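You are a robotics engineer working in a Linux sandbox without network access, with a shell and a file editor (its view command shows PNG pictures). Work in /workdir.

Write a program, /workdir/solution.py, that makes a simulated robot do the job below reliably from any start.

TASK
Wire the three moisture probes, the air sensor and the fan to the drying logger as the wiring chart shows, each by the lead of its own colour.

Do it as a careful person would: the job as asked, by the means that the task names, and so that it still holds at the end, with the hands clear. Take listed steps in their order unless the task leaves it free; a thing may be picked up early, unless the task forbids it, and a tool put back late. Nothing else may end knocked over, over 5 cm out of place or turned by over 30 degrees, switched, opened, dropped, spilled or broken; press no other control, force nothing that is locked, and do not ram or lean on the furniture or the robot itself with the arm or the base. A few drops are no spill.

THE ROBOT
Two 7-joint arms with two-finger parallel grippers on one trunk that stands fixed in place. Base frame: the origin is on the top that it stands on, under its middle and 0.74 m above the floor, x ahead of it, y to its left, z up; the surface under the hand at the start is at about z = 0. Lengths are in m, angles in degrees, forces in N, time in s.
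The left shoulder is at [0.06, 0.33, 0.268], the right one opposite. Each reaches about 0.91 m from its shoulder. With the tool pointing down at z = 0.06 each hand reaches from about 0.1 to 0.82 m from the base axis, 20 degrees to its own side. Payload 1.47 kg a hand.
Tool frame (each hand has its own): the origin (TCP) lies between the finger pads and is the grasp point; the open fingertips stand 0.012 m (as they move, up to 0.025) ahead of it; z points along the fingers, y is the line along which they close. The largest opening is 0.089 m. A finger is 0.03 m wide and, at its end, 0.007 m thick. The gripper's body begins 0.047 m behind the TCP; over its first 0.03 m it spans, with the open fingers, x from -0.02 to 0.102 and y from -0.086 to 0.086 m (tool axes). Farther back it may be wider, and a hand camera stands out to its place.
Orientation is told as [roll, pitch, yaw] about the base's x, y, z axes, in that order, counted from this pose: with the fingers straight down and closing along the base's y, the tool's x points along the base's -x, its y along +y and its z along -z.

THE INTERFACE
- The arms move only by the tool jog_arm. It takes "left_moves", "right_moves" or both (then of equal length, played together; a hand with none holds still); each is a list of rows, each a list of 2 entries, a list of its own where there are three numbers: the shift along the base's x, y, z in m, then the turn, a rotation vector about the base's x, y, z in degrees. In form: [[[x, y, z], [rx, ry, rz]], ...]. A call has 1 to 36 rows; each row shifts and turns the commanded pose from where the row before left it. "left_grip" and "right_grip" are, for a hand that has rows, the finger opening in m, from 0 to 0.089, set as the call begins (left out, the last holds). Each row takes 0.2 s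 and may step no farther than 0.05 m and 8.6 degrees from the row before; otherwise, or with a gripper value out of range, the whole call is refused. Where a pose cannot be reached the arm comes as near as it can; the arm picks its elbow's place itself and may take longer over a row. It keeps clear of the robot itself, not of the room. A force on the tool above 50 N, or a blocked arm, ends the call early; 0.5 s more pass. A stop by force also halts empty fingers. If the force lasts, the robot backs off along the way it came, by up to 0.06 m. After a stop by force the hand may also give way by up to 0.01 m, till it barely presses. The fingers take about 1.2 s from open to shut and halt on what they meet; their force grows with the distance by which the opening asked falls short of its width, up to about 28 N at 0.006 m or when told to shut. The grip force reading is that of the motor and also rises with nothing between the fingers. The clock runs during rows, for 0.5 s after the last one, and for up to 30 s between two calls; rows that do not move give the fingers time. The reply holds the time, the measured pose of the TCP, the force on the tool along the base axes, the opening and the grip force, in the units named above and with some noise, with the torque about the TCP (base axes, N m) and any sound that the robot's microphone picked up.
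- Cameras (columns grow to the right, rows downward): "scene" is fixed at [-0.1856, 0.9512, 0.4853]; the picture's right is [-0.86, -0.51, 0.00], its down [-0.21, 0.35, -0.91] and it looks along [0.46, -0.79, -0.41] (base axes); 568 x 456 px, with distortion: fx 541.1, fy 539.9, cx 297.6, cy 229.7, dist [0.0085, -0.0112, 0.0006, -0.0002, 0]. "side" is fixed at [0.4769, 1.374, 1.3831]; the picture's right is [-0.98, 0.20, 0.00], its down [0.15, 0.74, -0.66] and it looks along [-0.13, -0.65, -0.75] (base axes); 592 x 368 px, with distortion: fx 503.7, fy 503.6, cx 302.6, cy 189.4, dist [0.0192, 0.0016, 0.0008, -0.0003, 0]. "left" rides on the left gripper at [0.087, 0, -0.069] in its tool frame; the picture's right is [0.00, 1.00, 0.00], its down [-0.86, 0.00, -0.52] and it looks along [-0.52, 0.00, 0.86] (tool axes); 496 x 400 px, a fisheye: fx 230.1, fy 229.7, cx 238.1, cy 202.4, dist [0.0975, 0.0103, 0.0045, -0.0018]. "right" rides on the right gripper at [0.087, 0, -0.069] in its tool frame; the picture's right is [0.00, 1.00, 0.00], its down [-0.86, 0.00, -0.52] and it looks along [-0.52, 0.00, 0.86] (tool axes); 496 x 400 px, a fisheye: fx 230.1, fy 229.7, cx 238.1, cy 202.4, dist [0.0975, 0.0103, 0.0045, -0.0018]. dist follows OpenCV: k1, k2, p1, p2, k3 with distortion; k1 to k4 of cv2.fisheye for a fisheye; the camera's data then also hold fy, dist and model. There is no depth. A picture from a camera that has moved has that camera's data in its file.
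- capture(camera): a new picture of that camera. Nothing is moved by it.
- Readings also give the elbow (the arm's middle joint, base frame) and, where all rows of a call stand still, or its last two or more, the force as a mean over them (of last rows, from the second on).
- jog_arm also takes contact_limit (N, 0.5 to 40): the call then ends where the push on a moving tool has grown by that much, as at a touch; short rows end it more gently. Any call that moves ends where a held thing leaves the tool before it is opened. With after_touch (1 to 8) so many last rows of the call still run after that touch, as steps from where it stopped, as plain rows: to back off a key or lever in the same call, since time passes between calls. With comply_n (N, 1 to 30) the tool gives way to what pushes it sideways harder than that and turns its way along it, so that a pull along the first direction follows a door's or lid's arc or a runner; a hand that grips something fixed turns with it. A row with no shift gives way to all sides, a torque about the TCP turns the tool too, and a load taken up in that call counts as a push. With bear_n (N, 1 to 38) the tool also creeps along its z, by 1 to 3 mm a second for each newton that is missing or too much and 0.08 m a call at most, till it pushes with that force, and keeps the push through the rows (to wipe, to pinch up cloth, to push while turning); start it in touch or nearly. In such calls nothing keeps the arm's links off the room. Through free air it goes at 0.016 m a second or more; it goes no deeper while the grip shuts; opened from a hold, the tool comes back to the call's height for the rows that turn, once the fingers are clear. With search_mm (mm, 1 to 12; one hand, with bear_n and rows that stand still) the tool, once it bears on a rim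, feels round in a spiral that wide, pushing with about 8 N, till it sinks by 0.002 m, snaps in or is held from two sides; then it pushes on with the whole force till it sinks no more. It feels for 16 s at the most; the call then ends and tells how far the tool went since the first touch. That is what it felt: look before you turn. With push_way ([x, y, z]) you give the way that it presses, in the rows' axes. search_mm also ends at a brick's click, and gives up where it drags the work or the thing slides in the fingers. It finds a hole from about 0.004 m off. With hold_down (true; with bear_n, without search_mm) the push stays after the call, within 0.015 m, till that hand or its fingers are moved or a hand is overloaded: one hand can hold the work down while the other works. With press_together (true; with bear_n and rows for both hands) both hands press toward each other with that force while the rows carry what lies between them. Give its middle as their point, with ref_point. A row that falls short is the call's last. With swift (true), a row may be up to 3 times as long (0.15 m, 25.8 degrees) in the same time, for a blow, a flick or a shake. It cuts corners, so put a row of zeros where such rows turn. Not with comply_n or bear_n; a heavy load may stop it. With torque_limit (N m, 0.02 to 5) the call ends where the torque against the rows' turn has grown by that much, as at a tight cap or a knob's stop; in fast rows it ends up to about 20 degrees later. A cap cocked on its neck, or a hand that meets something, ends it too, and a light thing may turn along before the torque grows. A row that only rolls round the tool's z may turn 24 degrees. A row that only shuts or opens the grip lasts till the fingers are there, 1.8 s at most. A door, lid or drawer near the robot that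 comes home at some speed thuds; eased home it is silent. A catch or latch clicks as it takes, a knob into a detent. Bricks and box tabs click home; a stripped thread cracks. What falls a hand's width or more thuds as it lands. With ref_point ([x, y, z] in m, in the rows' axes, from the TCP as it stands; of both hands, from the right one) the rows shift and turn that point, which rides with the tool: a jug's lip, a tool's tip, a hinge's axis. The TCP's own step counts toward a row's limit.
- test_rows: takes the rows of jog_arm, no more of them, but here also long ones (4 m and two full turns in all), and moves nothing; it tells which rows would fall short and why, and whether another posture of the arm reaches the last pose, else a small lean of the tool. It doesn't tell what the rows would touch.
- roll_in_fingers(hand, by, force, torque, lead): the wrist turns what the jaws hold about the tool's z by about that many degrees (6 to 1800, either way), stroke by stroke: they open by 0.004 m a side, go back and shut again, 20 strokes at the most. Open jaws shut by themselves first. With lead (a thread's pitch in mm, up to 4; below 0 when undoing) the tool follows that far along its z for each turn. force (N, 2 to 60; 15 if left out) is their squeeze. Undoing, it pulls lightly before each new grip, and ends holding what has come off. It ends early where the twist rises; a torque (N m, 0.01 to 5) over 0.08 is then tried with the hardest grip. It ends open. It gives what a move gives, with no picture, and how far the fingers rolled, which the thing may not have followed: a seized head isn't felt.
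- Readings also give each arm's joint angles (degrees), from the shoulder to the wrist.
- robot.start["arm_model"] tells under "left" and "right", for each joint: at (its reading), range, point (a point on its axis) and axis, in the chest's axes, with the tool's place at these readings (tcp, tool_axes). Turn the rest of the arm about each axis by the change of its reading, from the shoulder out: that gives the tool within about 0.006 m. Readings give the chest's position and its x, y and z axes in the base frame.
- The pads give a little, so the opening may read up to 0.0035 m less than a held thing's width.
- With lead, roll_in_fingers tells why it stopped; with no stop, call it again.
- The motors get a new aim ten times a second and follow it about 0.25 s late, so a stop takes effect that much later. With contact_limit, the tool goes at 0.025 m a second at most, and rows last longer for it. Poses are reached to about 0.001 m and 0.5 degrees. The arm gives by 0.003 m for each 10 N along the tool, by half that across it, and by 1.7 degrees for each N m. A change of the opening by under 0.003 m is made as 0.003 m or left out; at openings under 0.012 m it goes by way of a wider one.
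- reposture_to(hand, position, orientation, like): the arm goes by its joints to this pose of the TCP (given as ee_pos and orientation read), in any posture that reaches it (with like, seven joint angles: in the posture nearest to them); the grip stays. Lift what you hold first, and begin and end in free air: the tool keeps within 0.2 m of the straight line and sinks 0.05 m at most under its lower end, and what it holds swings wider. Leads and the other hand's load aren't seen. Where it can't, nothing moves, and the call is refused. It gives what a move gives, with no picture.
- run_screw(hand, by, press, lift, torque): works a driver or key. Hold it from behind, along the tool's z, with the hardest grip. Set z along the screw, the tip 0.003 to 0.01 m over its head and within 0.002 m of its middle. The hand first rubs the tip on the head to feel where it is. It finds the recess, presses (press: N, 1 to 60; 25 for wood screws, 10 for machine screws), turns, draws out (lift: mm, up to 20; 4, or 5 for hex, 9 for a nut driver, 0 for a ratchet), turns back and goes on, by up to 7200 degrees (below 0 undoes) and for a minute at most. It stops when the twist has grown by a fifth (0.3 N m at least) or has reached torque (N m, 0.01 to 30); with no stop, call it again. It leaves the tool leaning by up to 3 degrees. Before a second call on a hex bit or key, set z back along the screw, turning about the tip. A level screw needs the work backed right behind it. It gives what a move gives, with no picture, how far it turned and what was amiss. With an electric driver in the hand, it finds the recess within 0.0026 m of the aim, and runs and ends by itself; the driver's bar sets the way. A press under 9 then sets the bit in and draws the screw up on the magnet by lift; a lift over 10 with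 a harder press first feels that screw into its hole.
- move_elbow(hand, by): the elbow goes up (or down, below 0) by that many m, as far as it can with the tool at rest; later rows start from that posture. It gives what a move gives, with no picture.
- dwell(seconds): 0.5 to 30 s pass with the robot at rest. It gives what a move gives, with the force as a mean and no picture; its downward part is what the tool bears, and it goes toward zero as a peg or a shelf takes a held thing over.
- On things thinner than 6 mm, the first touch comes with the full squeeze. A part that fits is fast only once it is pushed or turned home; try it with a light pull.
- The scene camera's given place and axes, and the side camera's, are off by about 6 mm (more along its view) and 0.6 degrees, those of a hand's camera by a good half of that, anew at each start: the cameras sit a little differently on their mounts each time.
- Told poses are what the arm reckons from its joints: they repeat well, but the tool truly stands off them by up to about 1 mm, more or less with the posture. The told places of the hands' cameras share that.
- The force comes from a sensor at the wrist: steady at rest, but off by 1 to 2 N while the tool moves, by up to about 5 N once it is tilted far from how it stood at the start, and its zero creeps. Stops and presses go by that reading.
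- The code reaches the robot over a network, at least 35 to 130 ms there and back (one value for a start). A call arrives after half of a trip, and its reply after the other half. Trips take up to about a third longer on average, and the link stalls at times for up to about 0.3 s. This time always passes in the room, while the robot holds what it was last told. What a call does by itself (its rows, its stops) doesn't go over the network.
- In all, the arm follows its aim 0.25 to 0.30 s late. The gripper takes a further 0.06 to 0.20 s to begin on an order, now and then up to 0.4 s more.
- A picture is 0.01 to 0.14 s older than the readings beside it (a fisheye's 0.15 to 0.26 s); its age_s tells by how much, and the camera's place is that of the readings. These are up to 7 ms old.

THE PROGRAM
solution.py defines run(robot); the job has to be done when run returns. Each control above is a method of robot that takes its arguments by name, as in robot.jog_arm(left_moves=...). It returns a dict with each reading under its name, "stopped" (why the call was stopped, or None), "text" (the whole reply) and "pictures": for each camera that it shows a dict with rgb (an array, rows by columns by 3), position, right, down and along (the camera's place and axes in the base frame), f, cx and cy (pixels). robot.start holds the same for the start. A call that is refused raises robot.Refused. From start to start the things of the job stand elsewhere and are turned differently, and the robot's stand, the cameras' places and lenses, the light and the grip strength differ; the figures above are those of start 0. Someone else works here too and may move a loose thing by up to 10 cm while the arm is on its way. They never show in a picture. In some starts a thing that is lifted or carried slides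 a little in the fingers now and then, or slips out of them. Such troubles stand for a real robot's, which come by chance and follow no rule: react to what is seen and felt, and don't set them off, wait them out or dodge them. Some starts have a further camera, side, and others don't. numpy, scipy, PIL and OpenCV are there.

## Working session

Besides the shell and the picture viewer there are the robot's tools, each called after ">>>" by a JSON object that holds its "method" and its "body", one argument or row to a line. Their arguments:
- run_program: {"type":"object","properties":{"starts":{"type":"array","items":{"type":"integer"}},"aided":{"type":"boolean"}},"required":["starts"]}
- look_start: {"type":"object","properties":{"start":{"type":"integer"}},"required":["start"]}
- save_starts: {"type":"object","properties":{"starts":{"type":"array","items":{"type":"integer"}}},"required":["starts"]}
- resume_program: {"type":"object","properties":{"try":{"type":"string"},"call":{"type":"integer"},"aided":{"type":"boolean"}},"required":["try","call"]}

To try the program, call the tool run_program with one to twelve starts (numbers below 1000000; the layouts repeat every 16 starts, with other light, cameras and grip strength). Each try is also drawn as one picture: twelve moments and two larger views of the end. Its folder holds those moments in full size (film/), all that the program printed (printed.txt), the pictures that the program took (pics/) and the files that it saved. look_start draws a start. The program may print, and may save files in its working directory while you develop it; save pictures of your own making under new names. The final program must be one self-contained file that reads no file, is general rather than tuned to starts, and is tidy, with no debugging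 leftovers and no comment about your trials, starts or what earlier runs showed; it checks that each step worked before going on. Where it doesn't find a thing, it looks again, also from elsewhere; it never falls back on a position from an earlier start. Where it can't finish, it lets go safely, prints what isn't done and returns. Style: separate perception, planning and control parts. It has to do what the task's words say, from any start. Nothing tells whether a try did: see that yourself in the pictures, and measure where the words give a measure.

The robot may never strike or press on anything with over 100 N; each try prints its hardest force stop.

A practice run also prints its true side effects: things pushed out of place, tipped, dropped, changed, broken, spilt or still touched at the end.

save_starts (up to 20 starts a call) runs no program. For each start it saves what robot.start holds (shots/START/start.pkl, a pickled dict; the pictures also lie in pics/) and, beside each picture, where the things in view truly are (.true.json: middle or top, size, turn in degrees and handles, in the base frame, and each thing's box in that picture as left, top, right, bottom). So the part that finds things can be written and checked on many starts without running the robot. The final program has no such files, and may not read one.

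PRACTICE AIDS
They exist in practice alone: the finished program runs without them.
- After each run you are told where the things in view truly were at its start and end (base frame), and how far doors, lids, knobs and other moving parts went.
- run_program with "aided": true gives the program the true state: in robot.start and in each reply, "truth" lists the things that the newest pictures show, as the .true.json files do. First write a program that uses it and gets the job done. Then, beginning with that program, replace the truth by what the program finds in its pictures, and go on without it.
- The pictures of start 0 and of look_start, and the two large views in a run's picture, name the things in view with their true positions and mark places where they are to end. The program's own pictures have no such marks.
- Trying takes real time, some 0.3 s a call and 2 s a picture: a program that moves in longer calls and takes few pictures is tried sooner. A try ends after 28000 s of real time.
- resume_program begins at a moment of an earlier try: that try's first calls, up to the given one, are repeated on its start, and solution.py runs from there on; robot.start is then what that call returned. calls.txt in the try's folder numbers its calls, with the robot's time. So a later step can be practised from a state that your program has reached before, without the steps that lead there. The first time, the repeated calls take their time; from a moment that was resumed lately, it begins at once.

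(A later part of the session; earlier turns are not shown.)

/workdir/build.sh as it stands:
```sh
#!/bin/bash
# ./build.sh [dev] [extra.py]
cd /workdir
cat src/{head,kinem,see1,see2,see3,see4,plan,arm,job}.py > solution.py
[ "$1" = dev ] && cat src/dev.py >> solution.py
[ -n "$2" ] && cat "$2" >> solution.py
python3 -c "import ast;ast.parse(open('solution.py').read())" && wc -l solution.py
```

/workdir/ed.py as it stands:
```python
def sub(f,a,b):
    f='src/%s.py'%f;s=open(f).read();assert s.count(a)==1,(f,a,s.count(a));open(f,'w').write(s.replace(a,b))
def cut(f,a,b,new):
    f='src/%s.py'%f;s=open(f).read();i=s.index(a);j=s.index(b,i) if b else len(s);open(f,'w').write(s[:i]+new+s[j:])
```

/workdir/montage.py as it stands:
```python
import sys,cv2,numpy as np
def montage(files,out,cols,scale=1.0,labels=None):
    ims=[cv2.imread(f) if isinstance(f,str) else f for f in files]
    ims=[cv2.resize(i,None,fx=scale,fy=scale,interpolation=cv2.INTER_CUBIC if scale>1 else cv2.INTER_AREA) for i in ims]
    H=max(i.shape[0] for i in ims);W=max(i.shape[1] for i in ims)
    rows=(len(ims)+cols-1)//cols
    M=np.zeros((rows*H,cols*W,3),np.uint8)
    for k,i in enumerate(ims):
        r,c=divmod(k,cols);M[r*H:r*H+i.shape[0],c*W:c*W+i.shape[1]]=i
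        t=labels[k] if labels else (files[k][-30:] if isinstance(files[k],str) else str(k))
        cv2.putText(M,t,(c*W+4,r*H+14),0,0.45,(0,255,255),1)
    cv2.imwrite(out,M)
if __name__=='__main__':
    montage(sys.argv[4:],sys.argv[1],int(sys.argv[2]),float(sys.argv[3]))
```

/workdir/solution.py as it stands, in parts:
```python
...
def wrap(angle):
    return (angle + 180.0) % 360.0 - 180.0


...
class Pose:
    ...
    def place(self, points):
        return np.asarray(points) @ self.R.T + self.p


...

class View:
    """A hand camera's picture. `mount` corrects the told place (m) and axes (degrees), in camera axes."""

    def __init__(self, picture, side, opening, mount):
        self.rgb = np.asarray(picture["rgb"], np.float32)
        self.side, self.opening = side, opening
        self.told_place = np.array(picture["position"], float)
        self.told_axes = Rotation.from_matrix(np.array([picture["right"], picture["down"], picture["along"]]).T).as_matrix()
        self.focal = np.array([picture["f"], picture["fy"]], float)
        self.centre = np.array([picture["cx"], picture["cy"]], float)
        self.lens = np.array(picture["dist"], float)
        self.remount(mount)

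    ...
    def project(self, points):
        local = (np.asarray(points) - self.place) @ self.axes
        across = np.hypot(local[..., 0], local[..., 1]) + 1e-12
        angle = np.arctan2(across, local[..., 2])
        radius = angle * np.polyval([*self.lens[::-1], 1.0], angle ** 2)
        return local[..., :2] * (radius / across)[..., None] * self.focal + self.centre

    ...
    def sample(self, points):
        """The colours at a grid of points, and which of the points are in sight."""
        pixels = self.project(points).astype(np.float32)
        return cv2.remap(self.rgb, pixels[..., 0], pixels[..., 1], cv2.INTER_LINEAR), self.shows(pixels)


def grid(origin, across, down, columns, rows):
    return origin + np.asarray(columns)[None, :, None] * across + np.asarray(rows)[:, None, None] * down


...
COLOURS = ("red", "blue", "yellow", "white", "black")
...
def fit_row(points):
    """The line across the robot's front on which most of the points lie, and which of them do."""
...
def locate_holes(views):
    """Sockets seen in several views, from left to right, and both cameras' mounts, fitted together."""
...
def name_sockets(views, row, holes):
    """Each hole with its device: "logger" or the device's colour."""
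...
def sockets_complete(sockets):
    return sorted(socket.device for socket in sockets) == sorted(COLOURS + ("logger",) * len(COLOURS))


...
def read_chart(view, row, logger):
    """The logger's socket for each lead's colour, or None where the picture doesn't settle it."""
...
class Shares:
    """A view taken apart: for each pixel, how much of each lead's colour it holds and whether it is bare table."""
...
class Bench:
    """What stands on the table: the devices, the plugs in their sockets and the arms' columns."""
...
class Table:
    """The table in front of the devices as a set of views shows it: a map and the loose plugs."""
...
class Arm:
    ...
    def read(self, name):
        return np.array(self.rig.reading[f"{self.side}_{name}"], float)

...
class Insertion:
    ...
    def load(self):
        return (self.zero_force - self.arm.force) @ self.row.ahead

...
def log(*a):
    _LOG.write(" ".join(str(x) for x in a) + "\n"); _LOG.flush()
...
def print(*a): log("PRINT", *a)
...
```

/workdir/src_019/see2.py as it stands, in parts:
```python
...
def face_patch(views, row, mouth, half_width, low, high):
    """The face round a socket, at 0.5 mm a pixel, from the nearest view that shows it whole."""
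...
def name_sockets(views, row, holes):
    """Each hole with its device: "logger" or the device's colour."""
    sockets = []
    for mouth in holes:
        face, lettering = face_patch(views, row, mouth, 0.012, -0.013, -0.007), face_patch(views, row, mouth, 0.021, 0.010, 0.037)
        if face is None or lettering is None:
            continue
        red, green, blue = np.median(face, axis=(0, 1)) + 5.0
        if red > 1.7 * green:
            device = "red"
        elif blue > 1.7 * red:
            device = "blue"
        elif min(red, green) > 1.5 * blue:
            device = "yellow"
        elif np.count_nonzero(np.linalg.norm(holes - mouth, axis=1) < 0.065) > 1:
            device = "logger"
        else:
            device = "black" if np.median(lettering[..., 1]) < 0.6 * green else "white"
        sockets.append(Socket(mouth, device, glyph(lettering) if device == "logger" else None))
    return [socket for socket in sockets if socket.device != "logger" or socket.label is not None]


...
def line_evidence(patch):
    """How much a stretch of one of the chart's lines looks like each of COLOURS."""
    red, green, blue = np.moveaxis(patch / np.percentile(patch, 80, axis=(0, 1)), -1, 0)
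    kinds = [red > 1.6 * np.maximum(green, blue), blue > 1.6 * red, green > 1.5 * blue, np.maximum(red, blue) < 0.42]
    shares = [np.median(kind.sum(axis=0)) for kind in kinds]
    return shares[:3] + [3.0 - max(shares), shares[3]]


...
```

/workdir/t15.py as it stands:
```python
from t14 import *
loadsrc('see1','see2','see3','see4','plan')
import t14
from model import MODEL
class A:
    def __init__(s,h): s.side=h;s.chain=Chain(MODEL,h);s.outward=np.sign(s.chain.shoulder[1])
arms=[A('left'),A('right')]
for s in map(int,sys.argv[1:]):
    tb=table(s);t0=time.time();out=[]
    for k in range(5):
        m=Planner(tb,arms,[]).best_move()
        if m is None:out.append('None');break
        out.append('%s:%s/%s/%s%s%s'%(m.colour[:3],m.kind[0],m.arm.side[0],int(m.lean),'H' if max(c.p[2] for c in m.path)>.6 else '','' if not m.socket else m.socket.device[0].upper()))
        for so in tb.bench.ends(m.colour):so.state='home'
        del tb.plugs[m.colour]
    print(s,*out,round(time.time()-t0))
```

```bash
cd /workdir && cat > t25.py <<'E'
# colour statistics of the table in the hand cameras
import numpy as np, glob, pickle, os
exec(open('solution.py').read().split('_LOG = open')[0])
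rows=[]
for s in sorted(map(int,os.listdir('shots'))):
    st=pickle.load(open(f'shots/{s}/start.pkl','rb'))
    for side in ('left','right'):
        v=View(st['pictures'][side],side,0.089,np.zeros(6))
        pts=grid(np.array([0,0,0.]),np.array([0,1.,0]),np.array([1.,0,0]),np.arange(-0.5,0.5,0.003),np.arange(0.17,0.39,0.003))
        px=v.project(pts); rgb,ok=v.sample(pts); ok&=np.linalg.norm(px-v.centre,axis=-1)<150
        if ok.sum()<300: continue
        sm=cv2.GaussianBlur(np.log(v.rgb+6),(0,0),1.5); lg=cv2.remap(sm,px.astype(np.float32),None,cv2.INTER_LINEAR)[ok]
        hp=cv2.remap((np.log(v.rgb+6)-sm).astype(np.float32),px.astype(np.float32),None,cv2.INTER_NEAREST)[ok]
        g=np.median(lg[:,1]-(lg[:,0]+lg[:,2])/2); rb=np.median(lg[:,0]-lg[:,2])
        rows.append((s,side[0],g,rb,np.median(rgb[ok][:,1]),np.median(np.abs(hp[:,0]-hp[:,1]))*100,np.median(np.abs(hp[:,1]))*100, v.focal[0], v.rgb.shape))
for name,k in (('green',2),('r-b',3),('bright',4),('cnoise',5),('lnoise',6),('f',7)):
    for label,sel in (('old',[r for r in rows if r[0]<16]),('new',[r for r in rows if r[0]>=16])):
        o=sorted(sel,key=lambda r:r[k]); print(name,label,len(o),[(r[0],r[1],round(float(r[k]),3)) for r in o[:3]],'..',[(r[0],r[1],round(float(r[k]),3)) for r in o[-3:]])
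print({r[8] for r in rows})
E
python3 t25.py
```

```text
green old 32 [(9, 'l', 0.104), (4, 'r', 0.119), (9, 'r', 0.125)] .. [(2, 'r', 0.154), (7, 'l', 0.155), (5, 'r', 0.156)]
green new 157 [(120, 'r', 0.115), (132, 'r', 0.119), (162, 'l', 0.12)] .. [(150, 'l', 0.175), (112, 'l', 0.177), (169, 'l', 0.188)]
r-b old 32 [(15, 'r', -0.106), (6, 'l', -0.068), (2, 'r', -0.057)] .. [(14, 'r', 0.133), (8, 'l', 0.139), (7, 'l', 0.169)]
r-b new 157 [(169, 'l', -0.401), (179, 'l', -0.118), (153, 'l', -0.11)] .. [(106, 'r', 0.169), (172, 'l', 0.17), (115, 'r', 0.181)]
bright old 32 [(4, 'l', 80.039), (8, 'l', 98.703), (11, 'l', 101.227)] .. [(13, 'r', 140.443), (0, 'r', 144.339), (2, 'l', 146.104)]
bright new 157 [(160, 'l', 75.018), (146, 'r', 76.578), (137, 'l', 82.691)] .. [(145, 'r', 149.93), (104, 'l', 151.767), (148, 'r', 163.612)]
cnoise old 32 [(13, 'r', 0.292), (0, 'r', 0.34), (7, 'r', 0.361)] .. [(3, 'r', 0.866), (4, 'r', 0.894), (2, 'r', 1.049)]
cnoise new 157 [(109, 'r', 0.272), (162, 'l', 0.294), (114, 'l', 0.302)] .. [(174, 'r', 1.285), (160, 'l', 1.422), (146, 'r', 1.519)]
lnoise old 32 [(0, 'r', 0.522), (13, 'r', 0.53), (15, 'l', 0.61)] .. [(14, 'r', 1.566), (2, 'r', 2.381), (5, 'r', 2.854)]
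lnoise new 157 [(162, 'l', 0.397), (154, 'r', 0.43), (170, 'l', 0.459)] .. [(114, 'r', 2.45), (178, 'r', 2.773), (146, 'r', 3.778)]
f old 32 [(0, 'l', 230.1), (0, 'r', 230.1), (1, 'l', 230.1)] .. [(14, 'r', 230.1), (15, 'l', 230.1), (15, 'r', 230.1)]
f new 157 [(100, 'l', 230.1), (100, 'r', 230.1), (101, 'l', 230.1)] .. [(178, 'r', 230.1), (179, 'l', 230.1), (179, 'r', 230.1)]
{(400, 496, 3)}
```

```bash
cd /workdir && python3 montage.py tmp/ext.png 3 0.8 shots/169/pics/000_left.png shots/169/pics/000_right.png shots/146/pics/000_right.png shots/160/pics/000_left.png shots/148/pics/000_right.png shots/115/pics/000_right.png
```

```text
(no output)
```

View /workdir/tmp/ext.png

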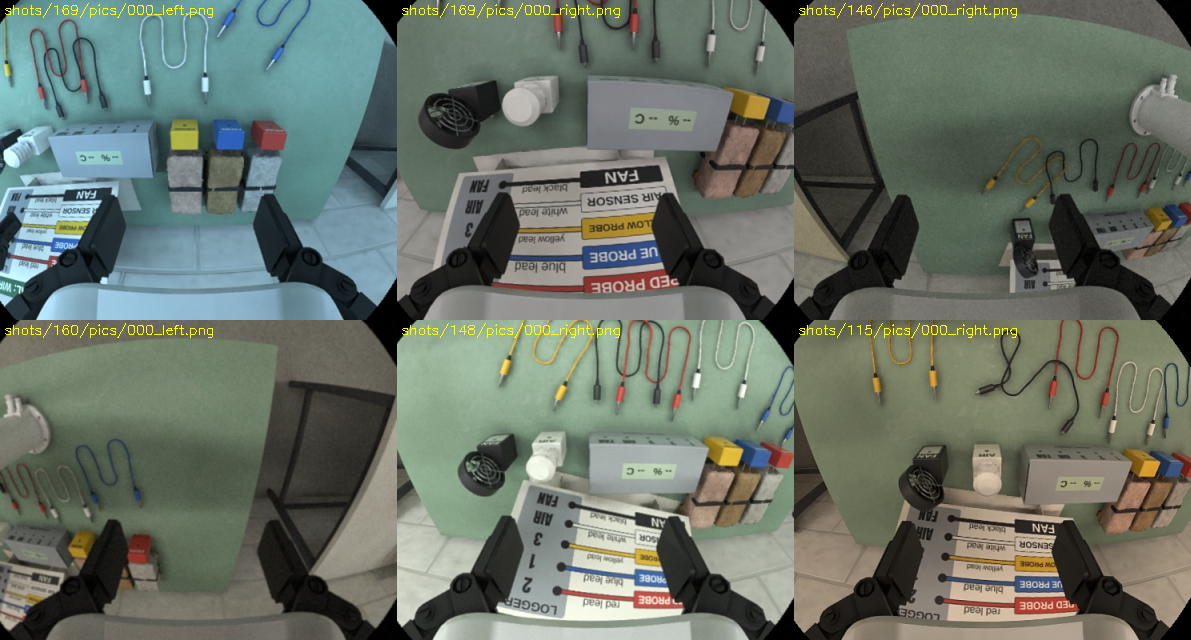

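```bash
cd /workdir && cat > t26.py <<'E'
import numpy as np, glob, pickle, os, json
exec(open('solution.py').read().split('_LOG = open')[0])
np.set_printoptions(suppress=True, precision=3, linewidth=200)
def palm(rgb): return np.median(rgb[372:396,190:290].reshape(-1,3),axis=0)
D=[]
for s in sorted(map(int,os.listdir('shots'))):
    st=pickle.load(open(f'shots/{s}/start.pkl','rb'))
    for side in ('left','right'):
        v=View(st['pictures'][side],side,0.089,np.zeros(6))
        pts=grid(np.array([0,0,0.]),np.array([0,1.,0]),np.array([1.,0,0]),np.arange(-0.5,0.5,0.003),np.arange(0.17,0.39,0.003))
        px=v.project(pts); rgb,ok=v.sample(pts); ok&=np.linalg.norm(px-v.centre,axis=-1)<150
        if ok.sum()<300: continue
        t=np.median(rgb[ok],axis=0); p=palm(v.rgb)
        D.append([s,*np.log(t[[0,2]]/t[1]),*np.log(p[[0,2]]/p[1]),t[1],p[1]])
D=np.array(D)
print('table',D[:,1:3].mean(0),D[:,1:3].std(0)); print('palm',D[:,3:5].mean(0),D[:,3:5].std(0))
d=D[:,1:3]-D[:,3:5]; print('diff',d.mean(0),d.std(0),d.min(0),d.max(0)); print(D[D[:,0]==169]); print(np.percentile(D[:,6],[0,5,50,95,100]))
for run in ('019_start44','019_start47'):
  for side in ('left','right'):
    P=np.array([palm(cv2.imread(f)[...,::-1].astype(float)) for f in sorted(glob.glob(f'runs/{run}/pics/*_{side}.png'))])
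    L=np.log(P[:,[0,2]]/P[:,1:2]); print(run,side,len(P),L.mean(0),L.std(0),L.min(0),L.max(0),P[:,1].min(),P[:,1].max())
E
python3 t26.py
```

```text
table [-0.124 -0.18 ] [0.041 0.041]
palm [ 0.013 -0.064] [0.049 0.045]
diff [-0.136 -0.116] [0.031 0.024] [-0.319 -0.161] [0.184 0.15 ]
[[169.     -0.407   0.013  -0.253   0.12  147.656 188.   ]
 [169.     -0.149  -0.111   0.007  -0.007 108.352 147.   ]]
[ 91. 110. 143. 179. 206.]
019_start44 left 66 [ 0.075 -0.098] [0.016 0.023] [ 0.021 -0.161] [ 0.089 -0.074] 91.0 173.0
019_start44 right 61 [ 0.038 -0.08 ] [0.018 0.027] [-0.012 -0.154] [ 0.055 -0.053] 84.0 173.5
019_start47 left 49 [-0.047 -0.006] [0.02  0.019] [-0.095 -0.05 ] [-0.031  0.012] 109.0 210.0
019_start47 right 46 [-0.063 -0.066] [0.026 0.021] [-0.112 -0.107] [-0.013 -0.024] 93.5 165.0
```

>>> {"method": "save_starts", "body": {
  "starts": [180,181,182,183,184,185,186,187,188,189,190,191,192,193,194,195,196,197,198,199]
}}

```text
shots/180: start.pkl, pics/000_scene.true.json, pics/000_right.true.json, pics/000_left.true.json, pics/000_side.true.json
shots/181: start.pkl, pics/000_scene.true.json, pics/000_right.true.json, pics/000_left.true.json, pics/000_side.true.json
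shots/182: start.pkl, pics/000_scene.true.json, pics/000_right.true.json, pics/000_left.true.json, pics/000_side.true.json
shots/183: start.pkl, pics/000_scene.true.json, pics/000_right.true.json, pics/000_left.true.json, pics/000_side.true.json
shots/184: start.pkl, pics/000_scene.true.json, pics/000_right.true.json, pics/000_left.true.json, pics/000_side.true.json
shots/185: start.pkl, pics/000_scene.true.json, pics/000_right.true.json, pics/000_left.true.json, pics/000_side.true.json
shots/186: start.pkl, pics/000_scene.true.json, pics/000_right.true.json, pics/000_left.true.json, pics/000_side.true.json
shots/187: start.pkl, pics/000_scene.true.json, pics/000_right.true.json, pics/000_left.true.json, pics/000_side.true.json
shots/188: start.pkl, pics/000_scene.true.json, pics/000_right.true.json, pics/000_left.true.json, pics/000_side.true.json
shots/189: start.pkl, pics/000_scene.true.json, pics/000_right.true.json, pics/000_left.true.json, pics/000_side.true.json
shots/190: start.pkl, pics/000_scene.true.json, pics/000_right.true.json, pics/000_left.true.json, pics/000_side.true.json
shots/191: start.pkl, pics/000_scene.true.json, pics/000_right.true.json, pics/000_left.true.json, pics/000_side.true.json
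shots/192: start.pkl, pics/000_scene.true.json, pics/000_right.true.json, pics/000_left.true.json, pics/000_side.true.json
shots/193: start.pkl, pics/000_scene.true.json, pics/000_right.true.json, pics/000_left.true.json, pics/000_side.true.json
shots/194: start.pkl, pics/000_scene.true.json, pics/000_right.true.json, pics/000_left.true.json, pics/000_side.true.json
shots/195: start.pkl, pics/000_scene.true.json, pics/000_right.true.json, pics/000_left.true.json, pics/000_side.true.json
shots/196: start.pkl, pics/000_scene.true.json, pics/000_right.true.json, pics/000_left.true.json, pics/000_side.true.json
shots/197: start.pkl, pics/000_scene.true.json, pics/000_right.true.json, pics/000_left.true.json, pics/000_side.true.json
shots/198: start.pkl, pics/000_scene.true.json, pics/000_right.true.json, pics/000_left.true.json, pics/000_side.true.json
shots/199: start.pkl, pics/000_scene.true.json, pics/000_right.true.json, pics/000_left.true.json, pics/000_side.true.json
```

>>> {"method": "save_starts", "body": {
  "starts": [200,201,202,203,204,205,206,207,208,209,210,211,212,213,214,215,216,217,218,219]
}}

```text
shots/200: start.pkl, pics/000_scene.true.json, pics/000_right.true.json, pics/000_left.true.json, pics/000_side.true.json
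shots/201: start.pkl, pics/000_scene.true.json, pics/000_right.true.json, pics/000_left.true.json, pics/000_side.true.json
shots/202: start.pkl, pics/000_scene.true.json, pics/000_right.true.json, pics/000_left.true.json, pics/000_side.true.json
shots/203: start.pkl, pics/000_scene.true.json, pics/000_right.true.json, pics/000_left.true.json, pics/000_side.true.json
shots/204: start.pkl, pics/000_scene.true.json, pics/000_right.true.json, pics/000_left.true.json, pics/000_side.true.json
shots/205: start.pkl, pics/000_scene.true.json, pics/000_right.true.json, pics/000_left.true.json, pics/000_side.true.json
shots/206: start.pkl, pics/000_scene.true.json, pics/000_right.true.json, pics/000_left.true.json, pics/000_side.true.json
shots/207: start.pkl, pics/000_scene.true.json, pics/000_right.true.json, pics/000_left.true.json, pics/000_side.true.json
shots/208: start.pkl, pics/000_scene.true.json, pics/000_right.true.json, pics/000_left.true.json, pics/000_side.true.json
shots/209: start.pkl, pics/000_scene.true.json, pics/000_right.true.json, pics/000_left.true.json, pics/000_side.true.json
shots/210: start.pkl, pics/000_scene.true.json, pics/000_right.true.json, pics/000_left.true.json, pics/000_side.true.json
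shots/211: start.pkl, pics/000_scene.true.json, pics/000_right.true.json, pics/000_left.true.json, pics/000_side.true.json
shots/212: start.pkl, pics/000_scene.true.json, pics/000_right.true.json, pics/000_left.true.json, pics/000_side.true.json
shots/213: start.pkl, pics/000_scene.true.json, pics/000_right.true.json, pics/000_left.true.json, pics/000_side.true.json
shots/214: start.pkl, pics/000_scene.true.json, pics/000_right.true.json, pics/000_left.true.json, pics/000_side.true.json
shots/215: start.pkl, pics/000_scene.true.json, pics/000_right.true.json, pics/000_left.true.json, pics/000_side.true.json
shots/216: start.pkl, pics/000_scene.true.json, pics/000_right.true.json, pics/000_left.true.json, pics/000_side.true.json
shots/217: start.pkl, pics/000_scene.true.json, pics/000_right.true.json, pics/000_left.true.json, pics/000_side.true.json
shots/218: start.pkl, pics/000_scene.true.json, pics/000_right.true.json, pics/000_left.true.json, pics/000_side.true.json
shots/219: start.pkl, pics/000_scene.true.json, pics/000_right.true.json, pics/000_left.true.json, pics/000_side.true.json
```

>>> {"method": "save_starts", "body": {
  "starts": [220,221,222,223,224,225,226,227,228,229,230,231,232,233,234,235,236,237,238,239]
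}}

```text
shots/220: start.pkl, pics/000_scene.true.json, pics/000_right.true.json, pics/000_left.true.json, pics/000_side.true.json
shots/221: start.pkl, pics/000_scene.true.json, pics/000_right.true.json, pics/000_left.true.json, pics/000_side.true.json
shots/222: start.pkl, pics/000_scene.true.json, pics/000_right.true.json, pics/000_left.true.json, pics/000_side.true.json
shots/223: start.pkl, pics/000_scene.true.json, pics/000_right.true.json, pics/000_left.true.json, pics/000_side.true.json
shots/224: start.pkl, pics/000_scene.true.json, pics/000_right.true.json, pics/000_left.true.json, pics/000_side.true.json
shots/225: start.pkl, pics/000_scene.true.json, pics/000_right.true.json, pics/000_left.true.json, pics/000_side.true.json
shots/226: start.pkl, pics/000_scene.true.json, pics/000_right.true.json, pics/000_left.true.json, pics/000_side.true.json
shots/227: start.pkl, pics/000_scene.true.json, pics/000_right.true.json, pics/000_left.true.json, pics/000_side.true.json
shots/228: start.pkl, pics/000_scene.true.json, pics/000_right.true.json, pics/000_left.true.json, pics/000_side.true.json
shots/229: start.pkl, pics/000_scene.true.json, pics/000_right.true.json, pics/000_left.true.json, pics/000_side.true.json
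shots/230: start.pkl, pics/000_scene.true.json, pics/000_right.true.json, pics/000_left.true.json, pics/000_side.true.json
shots/231: start.pkl, pics/000_scene.true.json, pics/000_right.true.json, pics/000_left.true.json, pics/000_side.true.json
shots/232: start.pkl, pics/000_scene.true.json, pics/000_right.true.json, pics/000_left.true.json, pics/000_side.true.json
shots/233: start.pkl, pics/000_scene.true.json, pics/000_right.true.json, pics/000_left.true.json, pics/000_side.true.json
shots/234: start.pkl, pics/000_scene.true.json, pics/000_right.true.json, pics/000_left.true.json, pics/000_side.true.json
shots/235: start.pkl, pics/000_scene.true.json, pics/000_right.true.json, pics/000_left.true.json, pics/000_side.true.json
shots/236: start.pkl, pics/000_scene.true.json, pics/000_right.true.json, pics/000_left.true.json, pics/000_side.true.json
shots/237: start.pkl, pics/000_scene.true.json, pics/000_right.true.json, pics/000_left.true.json, pics/000_side.true.json
shots/238: start.pkl, pics/000_scene.true.json, pics/000_right.true.json, pics/000_left.true.json, pics/000_side.true.json
shots/239: start.pkl, pics/000_scene.true.json, pics/000_right.true.json, pics/000_left.true.json, pics/000_side.true.json
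```

>>> {"method": "save_starts", "body": {
  "starts": [240,241,242,243,244,245,246,247,248,249,250,251,252,253,254,255,256,257,258,259]
}}

```text
shots/240: start.pkl, pics/000_scene.true.json, pics/000_right.true.json, pics/000_left.true.json, pics/000_side.true.json
shots/241: start.pkl, pics/000_scene.true.json, pics/000_right.true.json, pics/000_left.true.json, pics/000_side.true.json
shots/242: start.pkl, pics/000_scene.true.json, pics/000_right.true.json, pics/000_left.true.json, pics/000_side.true.json
shots/243: start.pkl, pics/000_scene.true.json, pics/000_right.true.json, pics/000_left.true.json, pics/000_side.true.json
shots/244: start.pkl, pics/000_scene.true.json, pics/000_right.true.json, pics/000_left.true.json, pics/000_side.true.json
shots/245: start.pkl, pics/000_scene.true.json, pics/000_right.true.json, pics/000_left.true.json, pics/000_side.true.json
shots/246: start.pkl, pics/000_scene.true.json, pics/000_right.true.json, pics/000_left.true.json, pics/000_side.true.json
shots/247: start.pkl, pics/000_scene.true.json, pics/000_right.true.json, pics/000_left.true.json, pics/000_side.true.json
shots/248: start.pkl, pics/000_scene.true.json, pics/000_right.true.json, pics/000_left.true.json, pics/000_side.true.json
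shots/249: start.pkl, pics/000_scene.true.json, pics/000_right.true.json, pics/000_left.true.json, pics/000_side.true.json
shots/250: start.pkl, pics/000_scene.true.json, pics/000_right.true.json, pics/000_left.true.json, pics/000_side.true.json
shots/251: start.pkl, pics/000_scene.true.json, pics/000_right.true.json, pics/000_left.true.json, pics/000_side.true.json
shots/252: start.pkl, pics/000_scene.true.json, pics/000_right.true.json, pics/000_left.true.json, pics/000_side.true.json
shots/253: start.pkl, pics/000_scene.true.json, pics/000_right.true.json, pics/000_left.true.json, pics/000_side.true.json
shots/254: start.pkl, pics/000_scene.true.json, pics/000_right.true.json, pics/000_left.true.json, pics/000_side.true.json
shots/255: start.pkl, pics/000_scene.true.json, pics/000_right.true.json, pics/000_left.true.json, pics/000_side.true.json
shots/256: start.pkl, pics/000_scene.true.json, pics/000_right.true.json, pics/000_left.true.json, pics/000_side.true.json
shots/257: start.pkl, pics/000_scene.true.json, pics/000_right.true.json, pics/000_left.true.json, pics/000_side.true.json
shots/258: start.pkl, pics/000_scene.true.json, pics/000_right.true.json, pics/000_left.true.json, pics/000_side.true.json
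shots/259: start.pkl, pics/000_scene.true.json, pics/000_right.true.json, pics/000_left.true.json, pics/000_side.true.json
```

>>> {"method": "save_starts", "body": {
  "starts": [260,261,262,263,264,265,266,267,268,269,270,271,272,273,274,275,276,277,278,279]
}}

```text
shots/260: start.pkl, pics/000_scene.true.json, pics/000_right.true.json, pics/000_left.true.json, pics/000_side.true.json
shots/261: start.pkl, pics/000_scene.true.json, pics/000_right.true.json, pics/000_left.true.json, pics/000_side.true.json
shots/262: start.pkl, pics/000_scene.true.json, pics/000_right.true.json, pics/000_left.true.json, pics/000_side.true.json
shots/263: start.pkl, pics/000_scene.true.json, pics/000_right.true.json, pics/000_left.true.json, pics/000_side.true.json
shots/264: start.pkl, pics/000_scene.true.json, pics/000_right.true.json, pics/000_left.true.json, pics/000_side.true.json
shots/265: start.pkl, pics/000_scene.true.json, pics/000_right.true.json, pics/000_left.true.json, pics/000_side.true.json
shots/266: start.pkl, pics/000_scene.true.json, pics/000_right.true.json, pics/000_left.true.json, pics/000_side.true.json
shots/267: start.pkl, pics/000_scene.true.json, pics/000_right.true.json, pics/000_left.true.json, pics/000_side.true.json
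shots/268: start.pkl, pics/000_scene.true.json, pics/000_right.true.json, pics/000_left.true.json, pics/000_side.true.json
shots/269: start.pkl, pics/000_scene.true.json, pics/000_right.true.json, pics/000_left.true.json, pics/000_side.true.json
shots/270: start.pkl, pics/000_scene.true.json, pics/000_right.true.json, pics/000_left.true.json, pics/000_side.true.json
shots/271: start.pkl, pics/000_scene.true.json, pics/000_right.true.json, pics/000_left.true.json, pics/000_side.true.json
shots/272: start.pkl, pics/000_scene.true.json, pics/000_right.true.json, pics/000_left.true.json, pics/000_side.true.json
shots/273: start.pkl, pics/000_scene.true.json, pics/000_right.true.json, pics/000_left.true.json, pics/000_side.true.json
shots/274: start.pkl, pics/000_scene.true.json, pics/000_right.true.json, pics/000_left.true.json, pics/000_side.true.json
shots/275: start.pkl, pics/000_scene.true.json, pics/000_right.true.json, pics/000_left.true.json, pics/000_side.true.json
shots/276: start.pkl, pics/000_scene.true.json, pics/000_right.true.json, pics/000_left.true.json, pics/000_side.true.json
shots/277: start.pkl, pics/000_scene.true.json, pics/000_right.true.json, pics/000_left.true.json, pics/000_side.true.json
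shots/278: start.pkl, pics/000_scene.true.json, pics/000_right.true.json, pics/000_left.true.json, pics/000_side.true.json
shots/279: start.pkl, pics/000_scene.true.json, pics/000_right.true.json, pics/000_left.true.json, pics/000_side.true.json
```

```bash
cd /workdir && python3 t25.py | grep new | grep -v "^f "
```

```text
green new 356 [(238, 'l', 0.104), (120, 'r', 0.115), (255, 'l', 0.116)] .. [(112, 'l', 0.177), (222, 'r', 0.179), (169, 'l', 0.188)]
r-b new 356 [(169, 'l', -0.401), (237, 'r', -0.133), (179, 'l', -0.118)] .. [(186, 'l', 0.19), (212, 'r', 0.214), (258, 'l', 0.232)]
bright new 356 [(203, 'r', 68.781), (251, 'r', 74.531), (160, 'l', 75.018)] .. [(104, 'l', 151.767), (222, 'l', 163.273), (148, 'r', 163.612)]
cnoise new 356 [(109, 'r', 0.272), (222, 'l', 0.276), (250, 'r', 0.278)] .. [(235, 'r', 1.394), (160, 'l', 1.422), (146, 'r', 1.519)]
lnoise new 356 [(162, 'l', 0.397), (250, 'r', 0.397), (226, 'l', 0.405)] .. [(178, 'r', 2.773), (251, 'r', 3.354), (146, 'r', 3.778)]
```

```bash
cd /workdir && ls runs/019_start44/pics | head -4; cat > t27.py <<'E'
import numpy as np, glob, pickle, os, json
exec(open('solution.py').read().split('_LOG = open')[0])
np.set_printoptions(suppress=True, precision=3, linewidth=200)
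def palm(rgb): return np.median(rgb[372:396,190:290].reshape(-1,3),axis=0)
def load(f):
    j=json.load(open(f[:-4]+'.json')); j=j.get('camera',j); j['rgb']=cv2.imread(f)[...,::-1]; return j
out={}
pts=grid(np.array([0,0,0.]),np.array([0,1.,0]),np.array([1.,0,0]),np.arange(-0.8,0.8,0.004),np.arange(0.15,0.39,0.004))
for run in sorted(glob.glob('runs/01[69]_*')):
  for f in sorted(glob.glob(f'{run}/pics/*_left.png')+glob.glob(f'{run}/pics/*_right.png')):
    j=load(f); raw=j['rgb'].astype(np.float32); v=View(j,'left',0.026,np.zeros(6)); v.rgb=raw
    px=v.project(pts); rgb,ok=v.sample(pts); ok&=np.linalg.norm(px-v.centre,axis=-1)<150
    if ok.sum()<300: continue
    t=np.log(np.median(rgb[ok],axis=0)+6); p=np.log(palm(raw)+6)
    lean=round(np.degrees(np.arctan2(np.hypot(*v.axes[:2,2]),-v.axes[2,2]))/8)*8
    g=lambda t:[t[1]-(t[0]+t[2])/2,t[0]-t[2]]
    out.setdefault((lean,round(v.place[2],1)),[]).append(g(t)+g(t-p))
for k in sorted(out):
    a=np.array(out[k])
    if len(a)>8: print(k,len(a),'raw',a[:,:2].mean(0),a[:,:2].std(0),'bal',a[:,2:].mean(0),a[:,2:].std(0),a[:,2:].min(0),a[:,2:].max(0))
E
python3 t27.py
```

```text
000_left.json
000_left.png
000_right.json
000_right.png
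(16, np.float64(0.3)) 1159 raw [0.142 0.084] [0.014 0.076] bal [ 0.12  -0.014] [0.013 0.02 ] [ 0.065 -0.079] [0.143 0.036]
(32, np.float64(0.2)) 173 raw [0.145 0.091] [0.015 0.078] bal [ 0.095 -0.019] [0.031 0.044] [-0.004 -0.377] [0.285 0.097]
(32, np.float64(0.4)) 27 raw [0.144 0.093] [0.015 0.082] bal [ 0.119 -0.018] [0.012 0.015] [ 0.073 -0.067] [0.135 0.004]
(48, np.float64(0.2)) 159 raw [0.146 0.095] [0.015 0.078] bal [ 0.08  -0.008] [0.021 0.029] [ 0.026 -0.083] [0.168 0.208]
(48, np.float64(0.3)) 126 raw [0.14  0.095] [0.033 0.081] bal [ 0.084 -0.018] [0.028 0.023] [-0.012 -0.064] [0.139 0.046]
(56, np.float64(0.2)) 19 raw [0.149 0.079] [0.012 0.084] bal [ 0.07  -0.036] [0.028 0.044] [-0.01  -0.218] [ 0.132 -0.009]
```

```bash
cd /workdir && cat > t28.py <<'E'
import numpy as np, glob, pickle, os, json
exec(open('solution.py').read().split('_LOG = open')[0])
np.set_printoptions(suppress=True, precision=3, linewidth=200)
def palm(rgb): return np.median(rgb[372:396,190:290].reshape(-1,3),axis=0)
def load(f):
    j=json.load(open(f[:-4]+'.json')); j=j.get('camera',j); j['rgb']=cv2.imread(f)[...,::-1]; return j
pts=grid(np.array([0,0,0.]),np.array([0,1.,0]),np.array([1.,0,0]),np.arange(-0.8,0.8,0.004),np.arange(0.15,0.39,0.004))
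def stat(j):
    raw=np.asarray(j['rgb'],np.float32); v=View(j,'left',0.026,np.zeros(6)); v.rgb=raw
    px=v.project(pts); rgb,ok=v.sample(pts); ok&=np.linalg.norm(px-v.centre,axis=-1)<150
    if ok.sum()<300: return None
    t=np.log(np.median(rgb[ok],axis=0)+6); p=np.log(palm(raw)+6); return t[0]-t[2],p[0]-p[2],t[1]-(t[0]+t[2])/2,p[1]-(p[0]+p[2])/2
for run in sorted(glob.glob('runs/019_*'))[:3]:
  for side in ('left','right'):
    a=np.array([s for f in sorted(glob.glob(f'{run}/pics/*_{side}.png')) if (s:=stat(load(f)))]); print(run,side,a.mean(0),a.std(0),np.abs(a-np.median(a,0)).max(0))
D=[]
for s in sorted(map(int,os.listdir('shots'))):
    st=pickle.load(open(f'shots/{s}/start.pkl','rb'))
    for k,side in enumerate(('left','right')):
        r=stat(st['pictures'][side])
        if r: D.append([s,k,*r,r[0]-r[1],r[2]-r[3]])
D=np.array(D); o=D[np.argsort(D[:,6])]; print(o[:3],o[-3:],D[:,2:].std(0),D[:,2:].mean(0),sep='\n')
E
python3 t28.py
```

```text
runs/019_start35 left [0.092 0.104 0.137 0.02 ] [0.009 0.008 0.006 0.018] [0.029 0.034 0.014 0.059]
runs/019_start35 right [0.101 0.115 0.147 0.029] [0.009 0.01  0.005 0.021] [0.036 0.034 0.016 0.064]
runs/019_start40 left [0.131 0.136 0.135 0.026] [0.009 0.011 0.006 0.02 ] [0.029 0.027 0.015 0.057]
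runs/019_start40 right [0.199 0.202 0.138 0.026] [0.008 0.011 0.008 0.023] [0.018 0.029 0.02  0.078]
runs/019_start42 left [0.208 0.205 0.154 0.039] [0.011 0.012 0.008 0.02 ] [0.027 0.037 0.028 0.069]
runs/019_start42 right [0.197 0.198 0.161 0.05 ] [0.009 0.009 0.005 0.025] [0.024 0.022 0.018 0.067]
[[173.      1.      0.071   0.315   0.171  -0.011  -0.244   0.182]
 [234.      1.     -0.029   0.144   0.145  -0.005  -0.173   0.151]
 [214.      1.      0.062   0.166   0.135  -0.007  -0.105   0.141]]
[[127.      1.     -0.012  -0.048   0.155   0.031   0.036   0.124]
 [205.      1.      0.026  -0.016   0.13   -0.008   0.041   0.138]
 [149.      1.      0.036  -0.014   0.154   0.021   0.05    0.133]]
[0.069 0.07  0.014 0.02  0.023 0.018]
[ 0.061  0.081  0.144  0.024 -0.02   0.12 ]
```

```bash
cd /workdir && python3 - <<'E'
from ed import *
sub('see1','''class View:
    """A hand''','''def white_balanced(rgb):
    """Takes out a warm or cold cast: most of what a hand camera sees is as red as it is blue."""
    lit = rgb[rgb[..., 1] > 40.0] + 1.0
    warmth = math.sqrt(np.median(lit[:, 0] / lit[:, 2])) if len(lit) else 1.0
    return rgb * np.array([1.0 / warmth, 1.0, warmth], np.float32)


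class View:
    """A hand''')
sub('see1','self.rgb = np.asarray(picture["rgb"], np.float32)','self.rgb = white_balanced(np.asarray(picture["rgb"], np.float32))')
E
./build.sh dev; cat > t29.py <<'E'
import numpy as np, glob, pickle, os, json
exec(open('solution.py').read().split('_LOG = open')[0])
np.set_printoptions(suppress=True, precision=3, linewidth=200)
def load(f):
    j=json.load(open(f[:-4]+'.json')); j=j.get('camera',j); j['rgb']=cv2.imread(f)[...,::-1]; return j
pts=grid(np.array([0,0,0.]),np.array([0,1.,0]),np.array([1.,0,0]),np.arange(-0.8,0.8,0.004),np.arange(0.15,0.39,0.004))
def stat(j):
    v=View(j,'left',0.026,np.zeros(6))
    px=v.project(pts); rgb,ok=v.sample(pts); ok&=np.linalg.norm(px-v.centre,axis=-1)<150
    if ok.sum()<300: return None
    t=np.log(np.median(rgb[ok],axis=0)+6); return t[0]-t[2],t[1]-(t[0]+t[2])/2
F=[(f,s) for f in sorted(glob.glob('runs/01[69]_*/pics/*_left.png')+glob.glob('runs/01[69]_*/pics/*_right.png')) if (s:=stat(load(f)))]
a=np.array([s for f,s in F]); print(len(a),a.mean(0),a.std(0),np.percentile(a,[0,0.5,99.5,100],axis=0)); print([F[i] for i in np.argsort(a[:,0])[[0,1,-2,-1]]])
a=np.array([r for s in os.listdir('shots') for side in ('left','right') if (r:=stat(pickle.load(open(f'shots/{s}/start.pkl','rb'))['pictures'][side]))])
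print(len(a),a.mean(0),a.std(0),np.percentile(a,[0,0.5,99.5,100],axis=0))
E
python3 t29.py
```

```text
1664 solution.py
1667 [0.    0.143] [0.013 0.016] [[-0.056  0.027]
 [-0.038  0.057]
 [ 0.039  0.175]
 [ 0.122  0.178]]
[('runs/016_start37/pics/086_right.png', (np.float32(-0.056275845), np.float32(0.11319399))), ('runs/019_start35/pics/015_left.png', (np.float32(-0.051508427), np.float32(0.1516738))), ('runs/016_start34/pics/820_right.png', (np.float32(0.102282524), np.float32(0.13261604))), ('runs/016_start34/pics/911_right.png', (np.float32(0.12216568), np.float32(0.15308332)))]
388 [-0.011  0.144] [0.011 0.014] [[-0.06   0.104]
 [-0.038  0.112]
 [ 0.018  0.176]
 [ 0.022  0.188]]
```

```bash
cd /workdir && cat > t30.py <<'E'
# replay of the first looks under a cast / noise / blur
import numpy as np, glob, pickle, os, json, re, sys
from multiprocessing import Pool
exec(open('solution.py').read().split('_LOG = open')[0])
def load(f,mode,rng):
    j=json.load(open(f[:-4]+'.json')); j=j.get('camera',j); im=cv2.imread(f)[...,::-1].astype(np.float32)
    if mode=='cold': im=im*[0.76,1.0,1.18]
    if mode=='warm': im=im*[1.15,1.0,0.82]
    if mode=='dark': im=im*0.68+rng.normal(0,2.5,im.shape[:2])[...,None]+rng.normal(0,1.2,im.shape)
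    if mode=='bright': im=im*1.3
    if mode=='blur': im=cv2.GaussianBlur(im,(0,0),0.8)
    j['rgb']=np.clip(im,0,255).astype(np.uint8); return j
def one(a):
    run,mode=a; rng=np.random.default_rng(0); cv2.setNumThreads(1)
    log=open(run+'/log.txt').read(); n=lambda key:log.split(key)[0].count('\nLOOK')
    n1,n2,n3=n('\nSOCKETS'),n('\nWIRING'),n('\nSURVEY 1 ')
    F=[f for f in sorted(glob.glob(run+'/pics/*.png'),key=lambda f:int(os.path.basename(f).split('_')[0])) if not os.path.basename(f).startswith('000')]
    side=lambda f:f[:-4].split('_')[-1]
    views=[View(load(f,mode,rng),side(f),0.0888,np.zeros(6)) for f in F[:n1]]
    holes,mounts=locate_holes(views); row=fit_row(holes)[0]; sockets=name_sockets(views,row,holes)
    if not sockets_complete(sockets): return run,mode,'SOCKETS '+str([s.device for s in sockets])
    b=Bench(row,sockets,[np.array([.06,.33,.268]),np.array([.06,-.33,.268])])
    V=lambda f:View(load(f,mode,rng),side(f),0.0888,mounts[side(f)])
    w=read_chart(V(F[n2-1]),row,b.logger)
    if not w: return run,mode,'CHART'
    for s in b.sockets: s.lead=s.device
    for c,s in w.items(): s.lead=c
    if [s.lead for s in b.logger]!=['blue','red','yellow','white','black']: return run,mode,'WRONG'
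    t=Table(b,[Shares(V(f)) for f in F[n2:n3]])
    ref=eval(re.search(r'SURVEY 1 \S+ \w+ (.*)',log).group(1)); msg=''
    for c in COLOURS:
        got=t.plugs[c][:2]
        for p in ref[c][:2]:
            if not any(np.linalg.norm(g.centre[:2]-p[0])<0.004 and abs(wrap(g.yaw-p[1]))<15 for g in got): msg+=f' miss {c}{p[2]}'
        for g in got:
            if not any(np.linalg.norm(g.centre[:2]-p[0])<0.004 for p in ref[c][:2]): msg+=f' extra {c}{g.score:.2f}'
    return run,mode,msg
if __name__=='__main__':
    jobs=[(r,m) for r in sorted(glob.glob('runs/01[69]_*')) for m in sys.argv[1:]]
    with Pool(min(8,os.cpu_count())) as p:
        for r in p.imap(one,jobs):
            if r[2]: print(*r,flush=True)
    print(len(jobs),'done')
E
nproc; time python3 t30.py same cold warm dark bright blur
```

```text
2
runs/016_start37 bright CHART
96 done
real	3m57.198s
user	6m59.698s
sys	0m11.229s
```

```bash
cd /workdir && cat > t31.py <<'E'
from t30 import *
run='runs/016_start37'; mode='bright'; rng=np.random.default_rng(0)
import t30
def spy(name):
    f=getattr(t30,name)
    def g(*a):
        o=f(*a); print(name,None if o is None else np.round(o,2).tolist() if name!='glyph' else o.shape)
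        if name=='terminal_dots': cv2.imwrite('tmp/sheet.png',np.clip(a[0][...,::-1],0,255))
        return o
    setattr(t30,name,g)
for n in ('terminal_dots','line_evidence'): spy(n)
L=[]
f=t30.likeness
t30.likeness=lambda a,b:(L.append(f(a,b)),L[-1])[1]
print(one((run,mode))); print(np.round(L,2).reshape(-1,5))
E
python3 t31.py
```

```text
terminal_dots [[420.33, 111.66], [419.99, 153.92], [420.2, 195.7], [420.08, 238.86], [419.26, 281.94]]
line_evidence [6.0, 0.0, 0.0, -3.0, 0.0]
line_evidence [0.0, 1.0, 0.0, 2.0, 0.0]
line_evidence [0.0, 0.0, 9.0, -6.0, 0.0]
line_evidence [0.0, 0.0, 0.0, 3.0, 0.0]
line_evidence [0.0, 0.0, 0.0, -3.0, 6.0]
('runs/016_start37', 'bright', 'CHART')
[[ 0.16  0.98  0.55 -0.51 -0.74]
 [ 0.92  0.28  0.56 -0.49 -0.5 ]
 [ 0.41  0.51  0.98 -0.24 -0.55]
 [-0.58 -0.5  -0.31  0.86  0.05]
 [-0.43 -0.83 -0.55  0.05  0.94]][ WARN:0@2.490] global loadsave.cpp:1063 imwrite_ Unsupported depth image for selected encoder is fallbacked to CV_8U.
```

View /workdir/tmp/sheet.png

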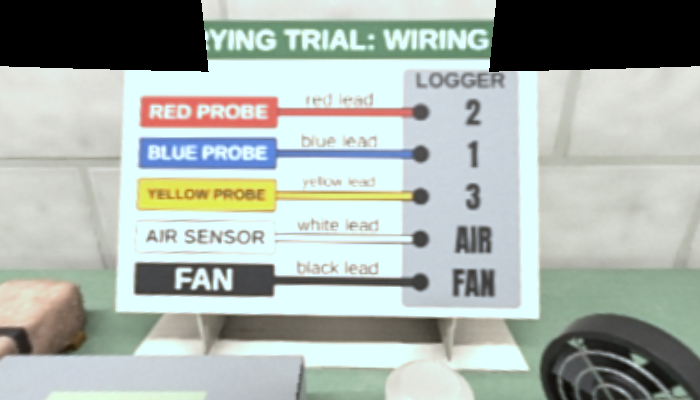

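```bash
cd /workdir && python3 - <<'E'
from ed import *
sub('see2','blue > 1.6 * red, green','blue > 1.35 * red, green')
E
./build.sh dev; cat > t32.py <<'E'
from t30 import *
import t30
R={}
ns=t30.name_sockets
def spy(views,row,holes):
    out=ns(views,row,holes)
    for s in out:
        r,g,b=np.median(face_patch(views,row,s.mouth,0.012,-0.013,-0.007),axis=(0,1))+5
        l=np.median(face_patch(views,row,s.mouth,0.021,0.010,0.037)[...,1])
        R.setdefault(s.device,[]).append([r/g,b/r,min(r,g)/b,l/g])
    raise StopIteration
t30.name_sockets=spy
for run in sorted(glob.glob('runs/01[69]_*')):
    for mode in ('same','dark','bright'):
        try: one((run,mode))
        except StopIteration: pass
for d,a in R.items(): print(d,np.round(np.min(a,0),2),np.round(np.max(a,0),2))
E
python3 t32.py
```

```text
1664 solution.py
red [2.42 0.26 1.2  1.1 ] [2.82 0.34 1.38 1.73]
blue [0.51 2.81 0.31 1.15] [0.58 3.25 0.36 1.63]
yellow [1.19 0.17 3.42 0.93] [1.26 0.24 4.88 1.13]
logger [0.91 1.02 0.94 0.58] [0.97 1.07 0.98 1.55]
white [0.95 0.94 1.04 0.93] [1.   0.96 1.07 1.11]
black [0.94 0.96 1.   0.37] [0.98 1.   1.05 0.57]
```

```bash
cd /workdir && python3 - <<'E'
from ed import *
sub('see2','< 0.6 * green else','< 0.75 * green else')
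sub('see2','min(red, green) > 1.5 * blue','min(red, green) > 2.0 * blue')
E
./build.sh dev; (python3 t20.py 0 1 2 3 4 5 6 7 > tmp/a.txt 2>&1 & python3 t20.py 8 9 10 11 12 13 14 15 > tmp/b.txt 2>&1; wait); cat tmp/a.txt tmp/b.txt | sed -E 's/:pl\//\//g; s/H-?[0-9.]+/H/g' | cut -c1-330
```

```text
1664 solution.py
0 red:st/lH(0.0+1.5) yel:to/r(6.3+0.2) yel/l>LH(0.5+0.3) yel/l>Y(0.1+0.6) bla/l>LH(0.2+0.3) bla/r>B(0.3+0.7) whi/l>LH(0.4+0.9) whi/r>W(0.2+2.3) blu/l>BH(0.3+0.2) blu/l>L(0.1+0.8) red/l>RH(0.4+0.1) red/l>L(0.1+1.2) 22
1 whi:st/lH(5.4+1.8) blu/l>BH(0.1+0.7) blu/l>L(0.0+0.1) red/r>LH(0.6+0.4) red/l>R(0.6+0.6) yel/r>LH(0.5+0.6) yel/l>Y(0.6+0.3) bla/r>LH(0.2+0.6) bla/r>B(0.3+2.0) whi/l>LH(0.8+1.8) whi/r>W(0.4+1.9) 30
2 whi:st/rH(2.0+2.6) blu/r>LH(0.2+0.2) blu/l>B(0.0+0.1) yel/r>LH(0.6+0.6) yel/r>Y(0.2+0.9) red/r>LH(0.2+1.0) red/l>R(0.0+0.1) bla/r>LH(0.2+0.2) bla/r>B(0.3+0.1) whi/r>WH(0.5+0.3) whi/r>L(0.1+0.4) 25
3 red:st/lH(0.0+1.1) bla/r>LH(0.4+0.2) bla/r>B(0.3+1.6) whi/r>LH(0.3+0.1) whi/r>W(0.2+0.8) blu/l>BH(0.1+0.3) blu/r>L(0.0+0.1) red/l>LH(0.4+0.8) red/l>R(0.0+0.7) yel:sh/r(3.2+1.1) yel/l>YH(0.3+0.2) yel/r>L(0.0+0.1) 27
4 whi:st/rH(1.1+1.3) yel/r>LH(0.4+0.5) yel/l>Y(0.6+0.3) blu/l>BH(0.4+0.8) blu/l>L(0.1+0.9) red/r>LH(0.5+0.4) red/l>R(0.6+0.6) bla/r>LH(0.2+0.6) bla/r>B(0.3+2.0) whi/r>LH(0.7+1.0) whi/r>W(0.2+1.4) 34
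5 bla/r>LH(0.2+0.3) bla/r>B(0.3+0.1) whi/r>LH(0.4+0.5) whi/r>W(0.3+0.6) red/r>LH(0.2+0.5) red/l>R(0.1+0.1) blu/l>BH(0.4+0.3) blu/r>L(0.3+0.2) yel/r>LH(1.0+0.6) yel/r>Y(0.1+0.9) 24
6 whi:st/rH(1.8+1.7) red/l>LH(0.2+0.5) red/l>R(0.1+0.8) blu/l>BH(0.4+0.9) blu/l>L(0.1+0.9) yel/r>LH(0.6+1.0) yel/r>Y(0.7+0.6) bla/r>LH(0.4+0.7) bla/r>B(0.3+2.0) whi/r>LH(0.7+1.3) whi/r>W(0.2+1.4) 37
7 whi:st/lH(4.7+0.4) blu/l>BH(0.4+0.2) blu/l>L(0.1+0.8) red/l>LH(0.6+0.6) red/l>R(0.2+0.9) yel/l>LH(0.5+0.2) yel/l>Y(0.1+0.6) bla/l>LH(0.2+0.1) bla/r>B(0.3+0.7) whi:sh/l(3.2+1.4) whi/l>LH(0.4+0.3) whi/r>W(0.2+2.3) 26
8 bla/r>LH(0.2+0.7) bla/r>B(0.3+2.0) whi/l>LH(0.4+0.4) whi/r>W(0.6+0.6) red/l>LH(0.2+0.5) red/l>R(0.1+0.8) blu/l>BH(0.4+0.9) blu/l>L(0.1+0.9) yel/r>YH(0.9+1.0) yel/l>L(0.0+0.1) 21
9 whi:st/lH(4.7+0.4) blu/l>BH(0.4+0.2) blu/l>L(0.1+0.8) red/l>LH(0.5+0.2) red/l>R(0.2+0.9) yel/l>LH(0.5+0.2) yel/l>Y(0.1+0.6) bla/l>LH(0.3+0.2) bla/r>B(0.3+0.7) whi:sh/l(3.2+1.4) whi/l>LH(0.4+0.3) whi/r>W(0.2+2.3) 28
10 red:st/lH(0.0+1.1) bla/l>LH(0.2+0.1) bla/r>B(0.3+0.8) whi/l>LH(0.3+0.4) whi/r>W(0.2+2.3) blu/l>BH(0.3+0.2) blu/l>L(0.1+0.8) red/l>RH(0.4+0.1) red/l>L(0.1+1.2) yel/r>LH(1.3+0.4) yel/l>Y(0.2+0.9) 22
11 red:st/lH(0.5+0.9) bla/r>LH(0.2+0.7) bla/r>B(0.3+0.3) whi/r>LH(0.4+0.3) whi/r>W(0.3+0.7) blu/l>BH(0.3+0.3) blu/r>L(0.1+0.1) red/l>RH(0.5+0.7) red/r>L(0.1+0.6) yel/r>LH(1.0+1.4) yel/r>Y(0.1+0.9) 27
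12 red:st/lH(0.0+1.9) bla/r>LH(0.2+0.6) bla/r>B(0.3+2.0) whi/l>LH(0.3+0.2) whi/r>W(0.4+0.6) blu/l>BH(0.2+0.6) blu/l>L(0.0+0.1) red/l>RH(0.5+0.4) red/l>L(0.2+0.9) yel/r>LH(1.2+1.0) yel/r>Y(0.7+0.8) 25
13 red:st/lH(0.0+1.5) bla/l>LH(0.2+0.1) bla/r>B(0.3+0.8) whi/l>LH(0.4+0.6) whi/r>W(0.2+2.3) blu/l>BH(0.4+0.3) blu/l>L(0.1+0.8) red/l>RH(0.4+0.1) red/l>L(0.1+1.2) yel/r>LH(1.3+0.4) yel/l>Y(0.2+0.9) 28
14 whi:st/lH(4.9+0.5) blu/r>LH(0.2+0.2) blu/l>B(0.0+0.1) red/r>LH(0.2+0.8) red/l>R(0.0+0.1) yel/r>LH(0.5+0.6) yel/r>Y(0.1+0.9) bla/r>LH(0.2+0.5) bla/r>B(0.3+0.1) whi:sh/l(3.8+0.1) whi/r>LH(0.9+1.5) whi/r>W(0.2+0.5) 38
15 blu:st/lH(0.7+0.5) bla/r>LH(0.2+0.5) bla/r>B(0.3+2.0) whi/l>LH(0.4+0.4) whi/r>W(0.6+0.6) red/l>LH(0.2+0.5) red/l>R(0.1+0.8) blu/l>BH(0.4+0.9) blu/l>L(0.1+0.9) yel/r>YH(0.9+1.0) yel/l>L(0.0+0.1) 28
```

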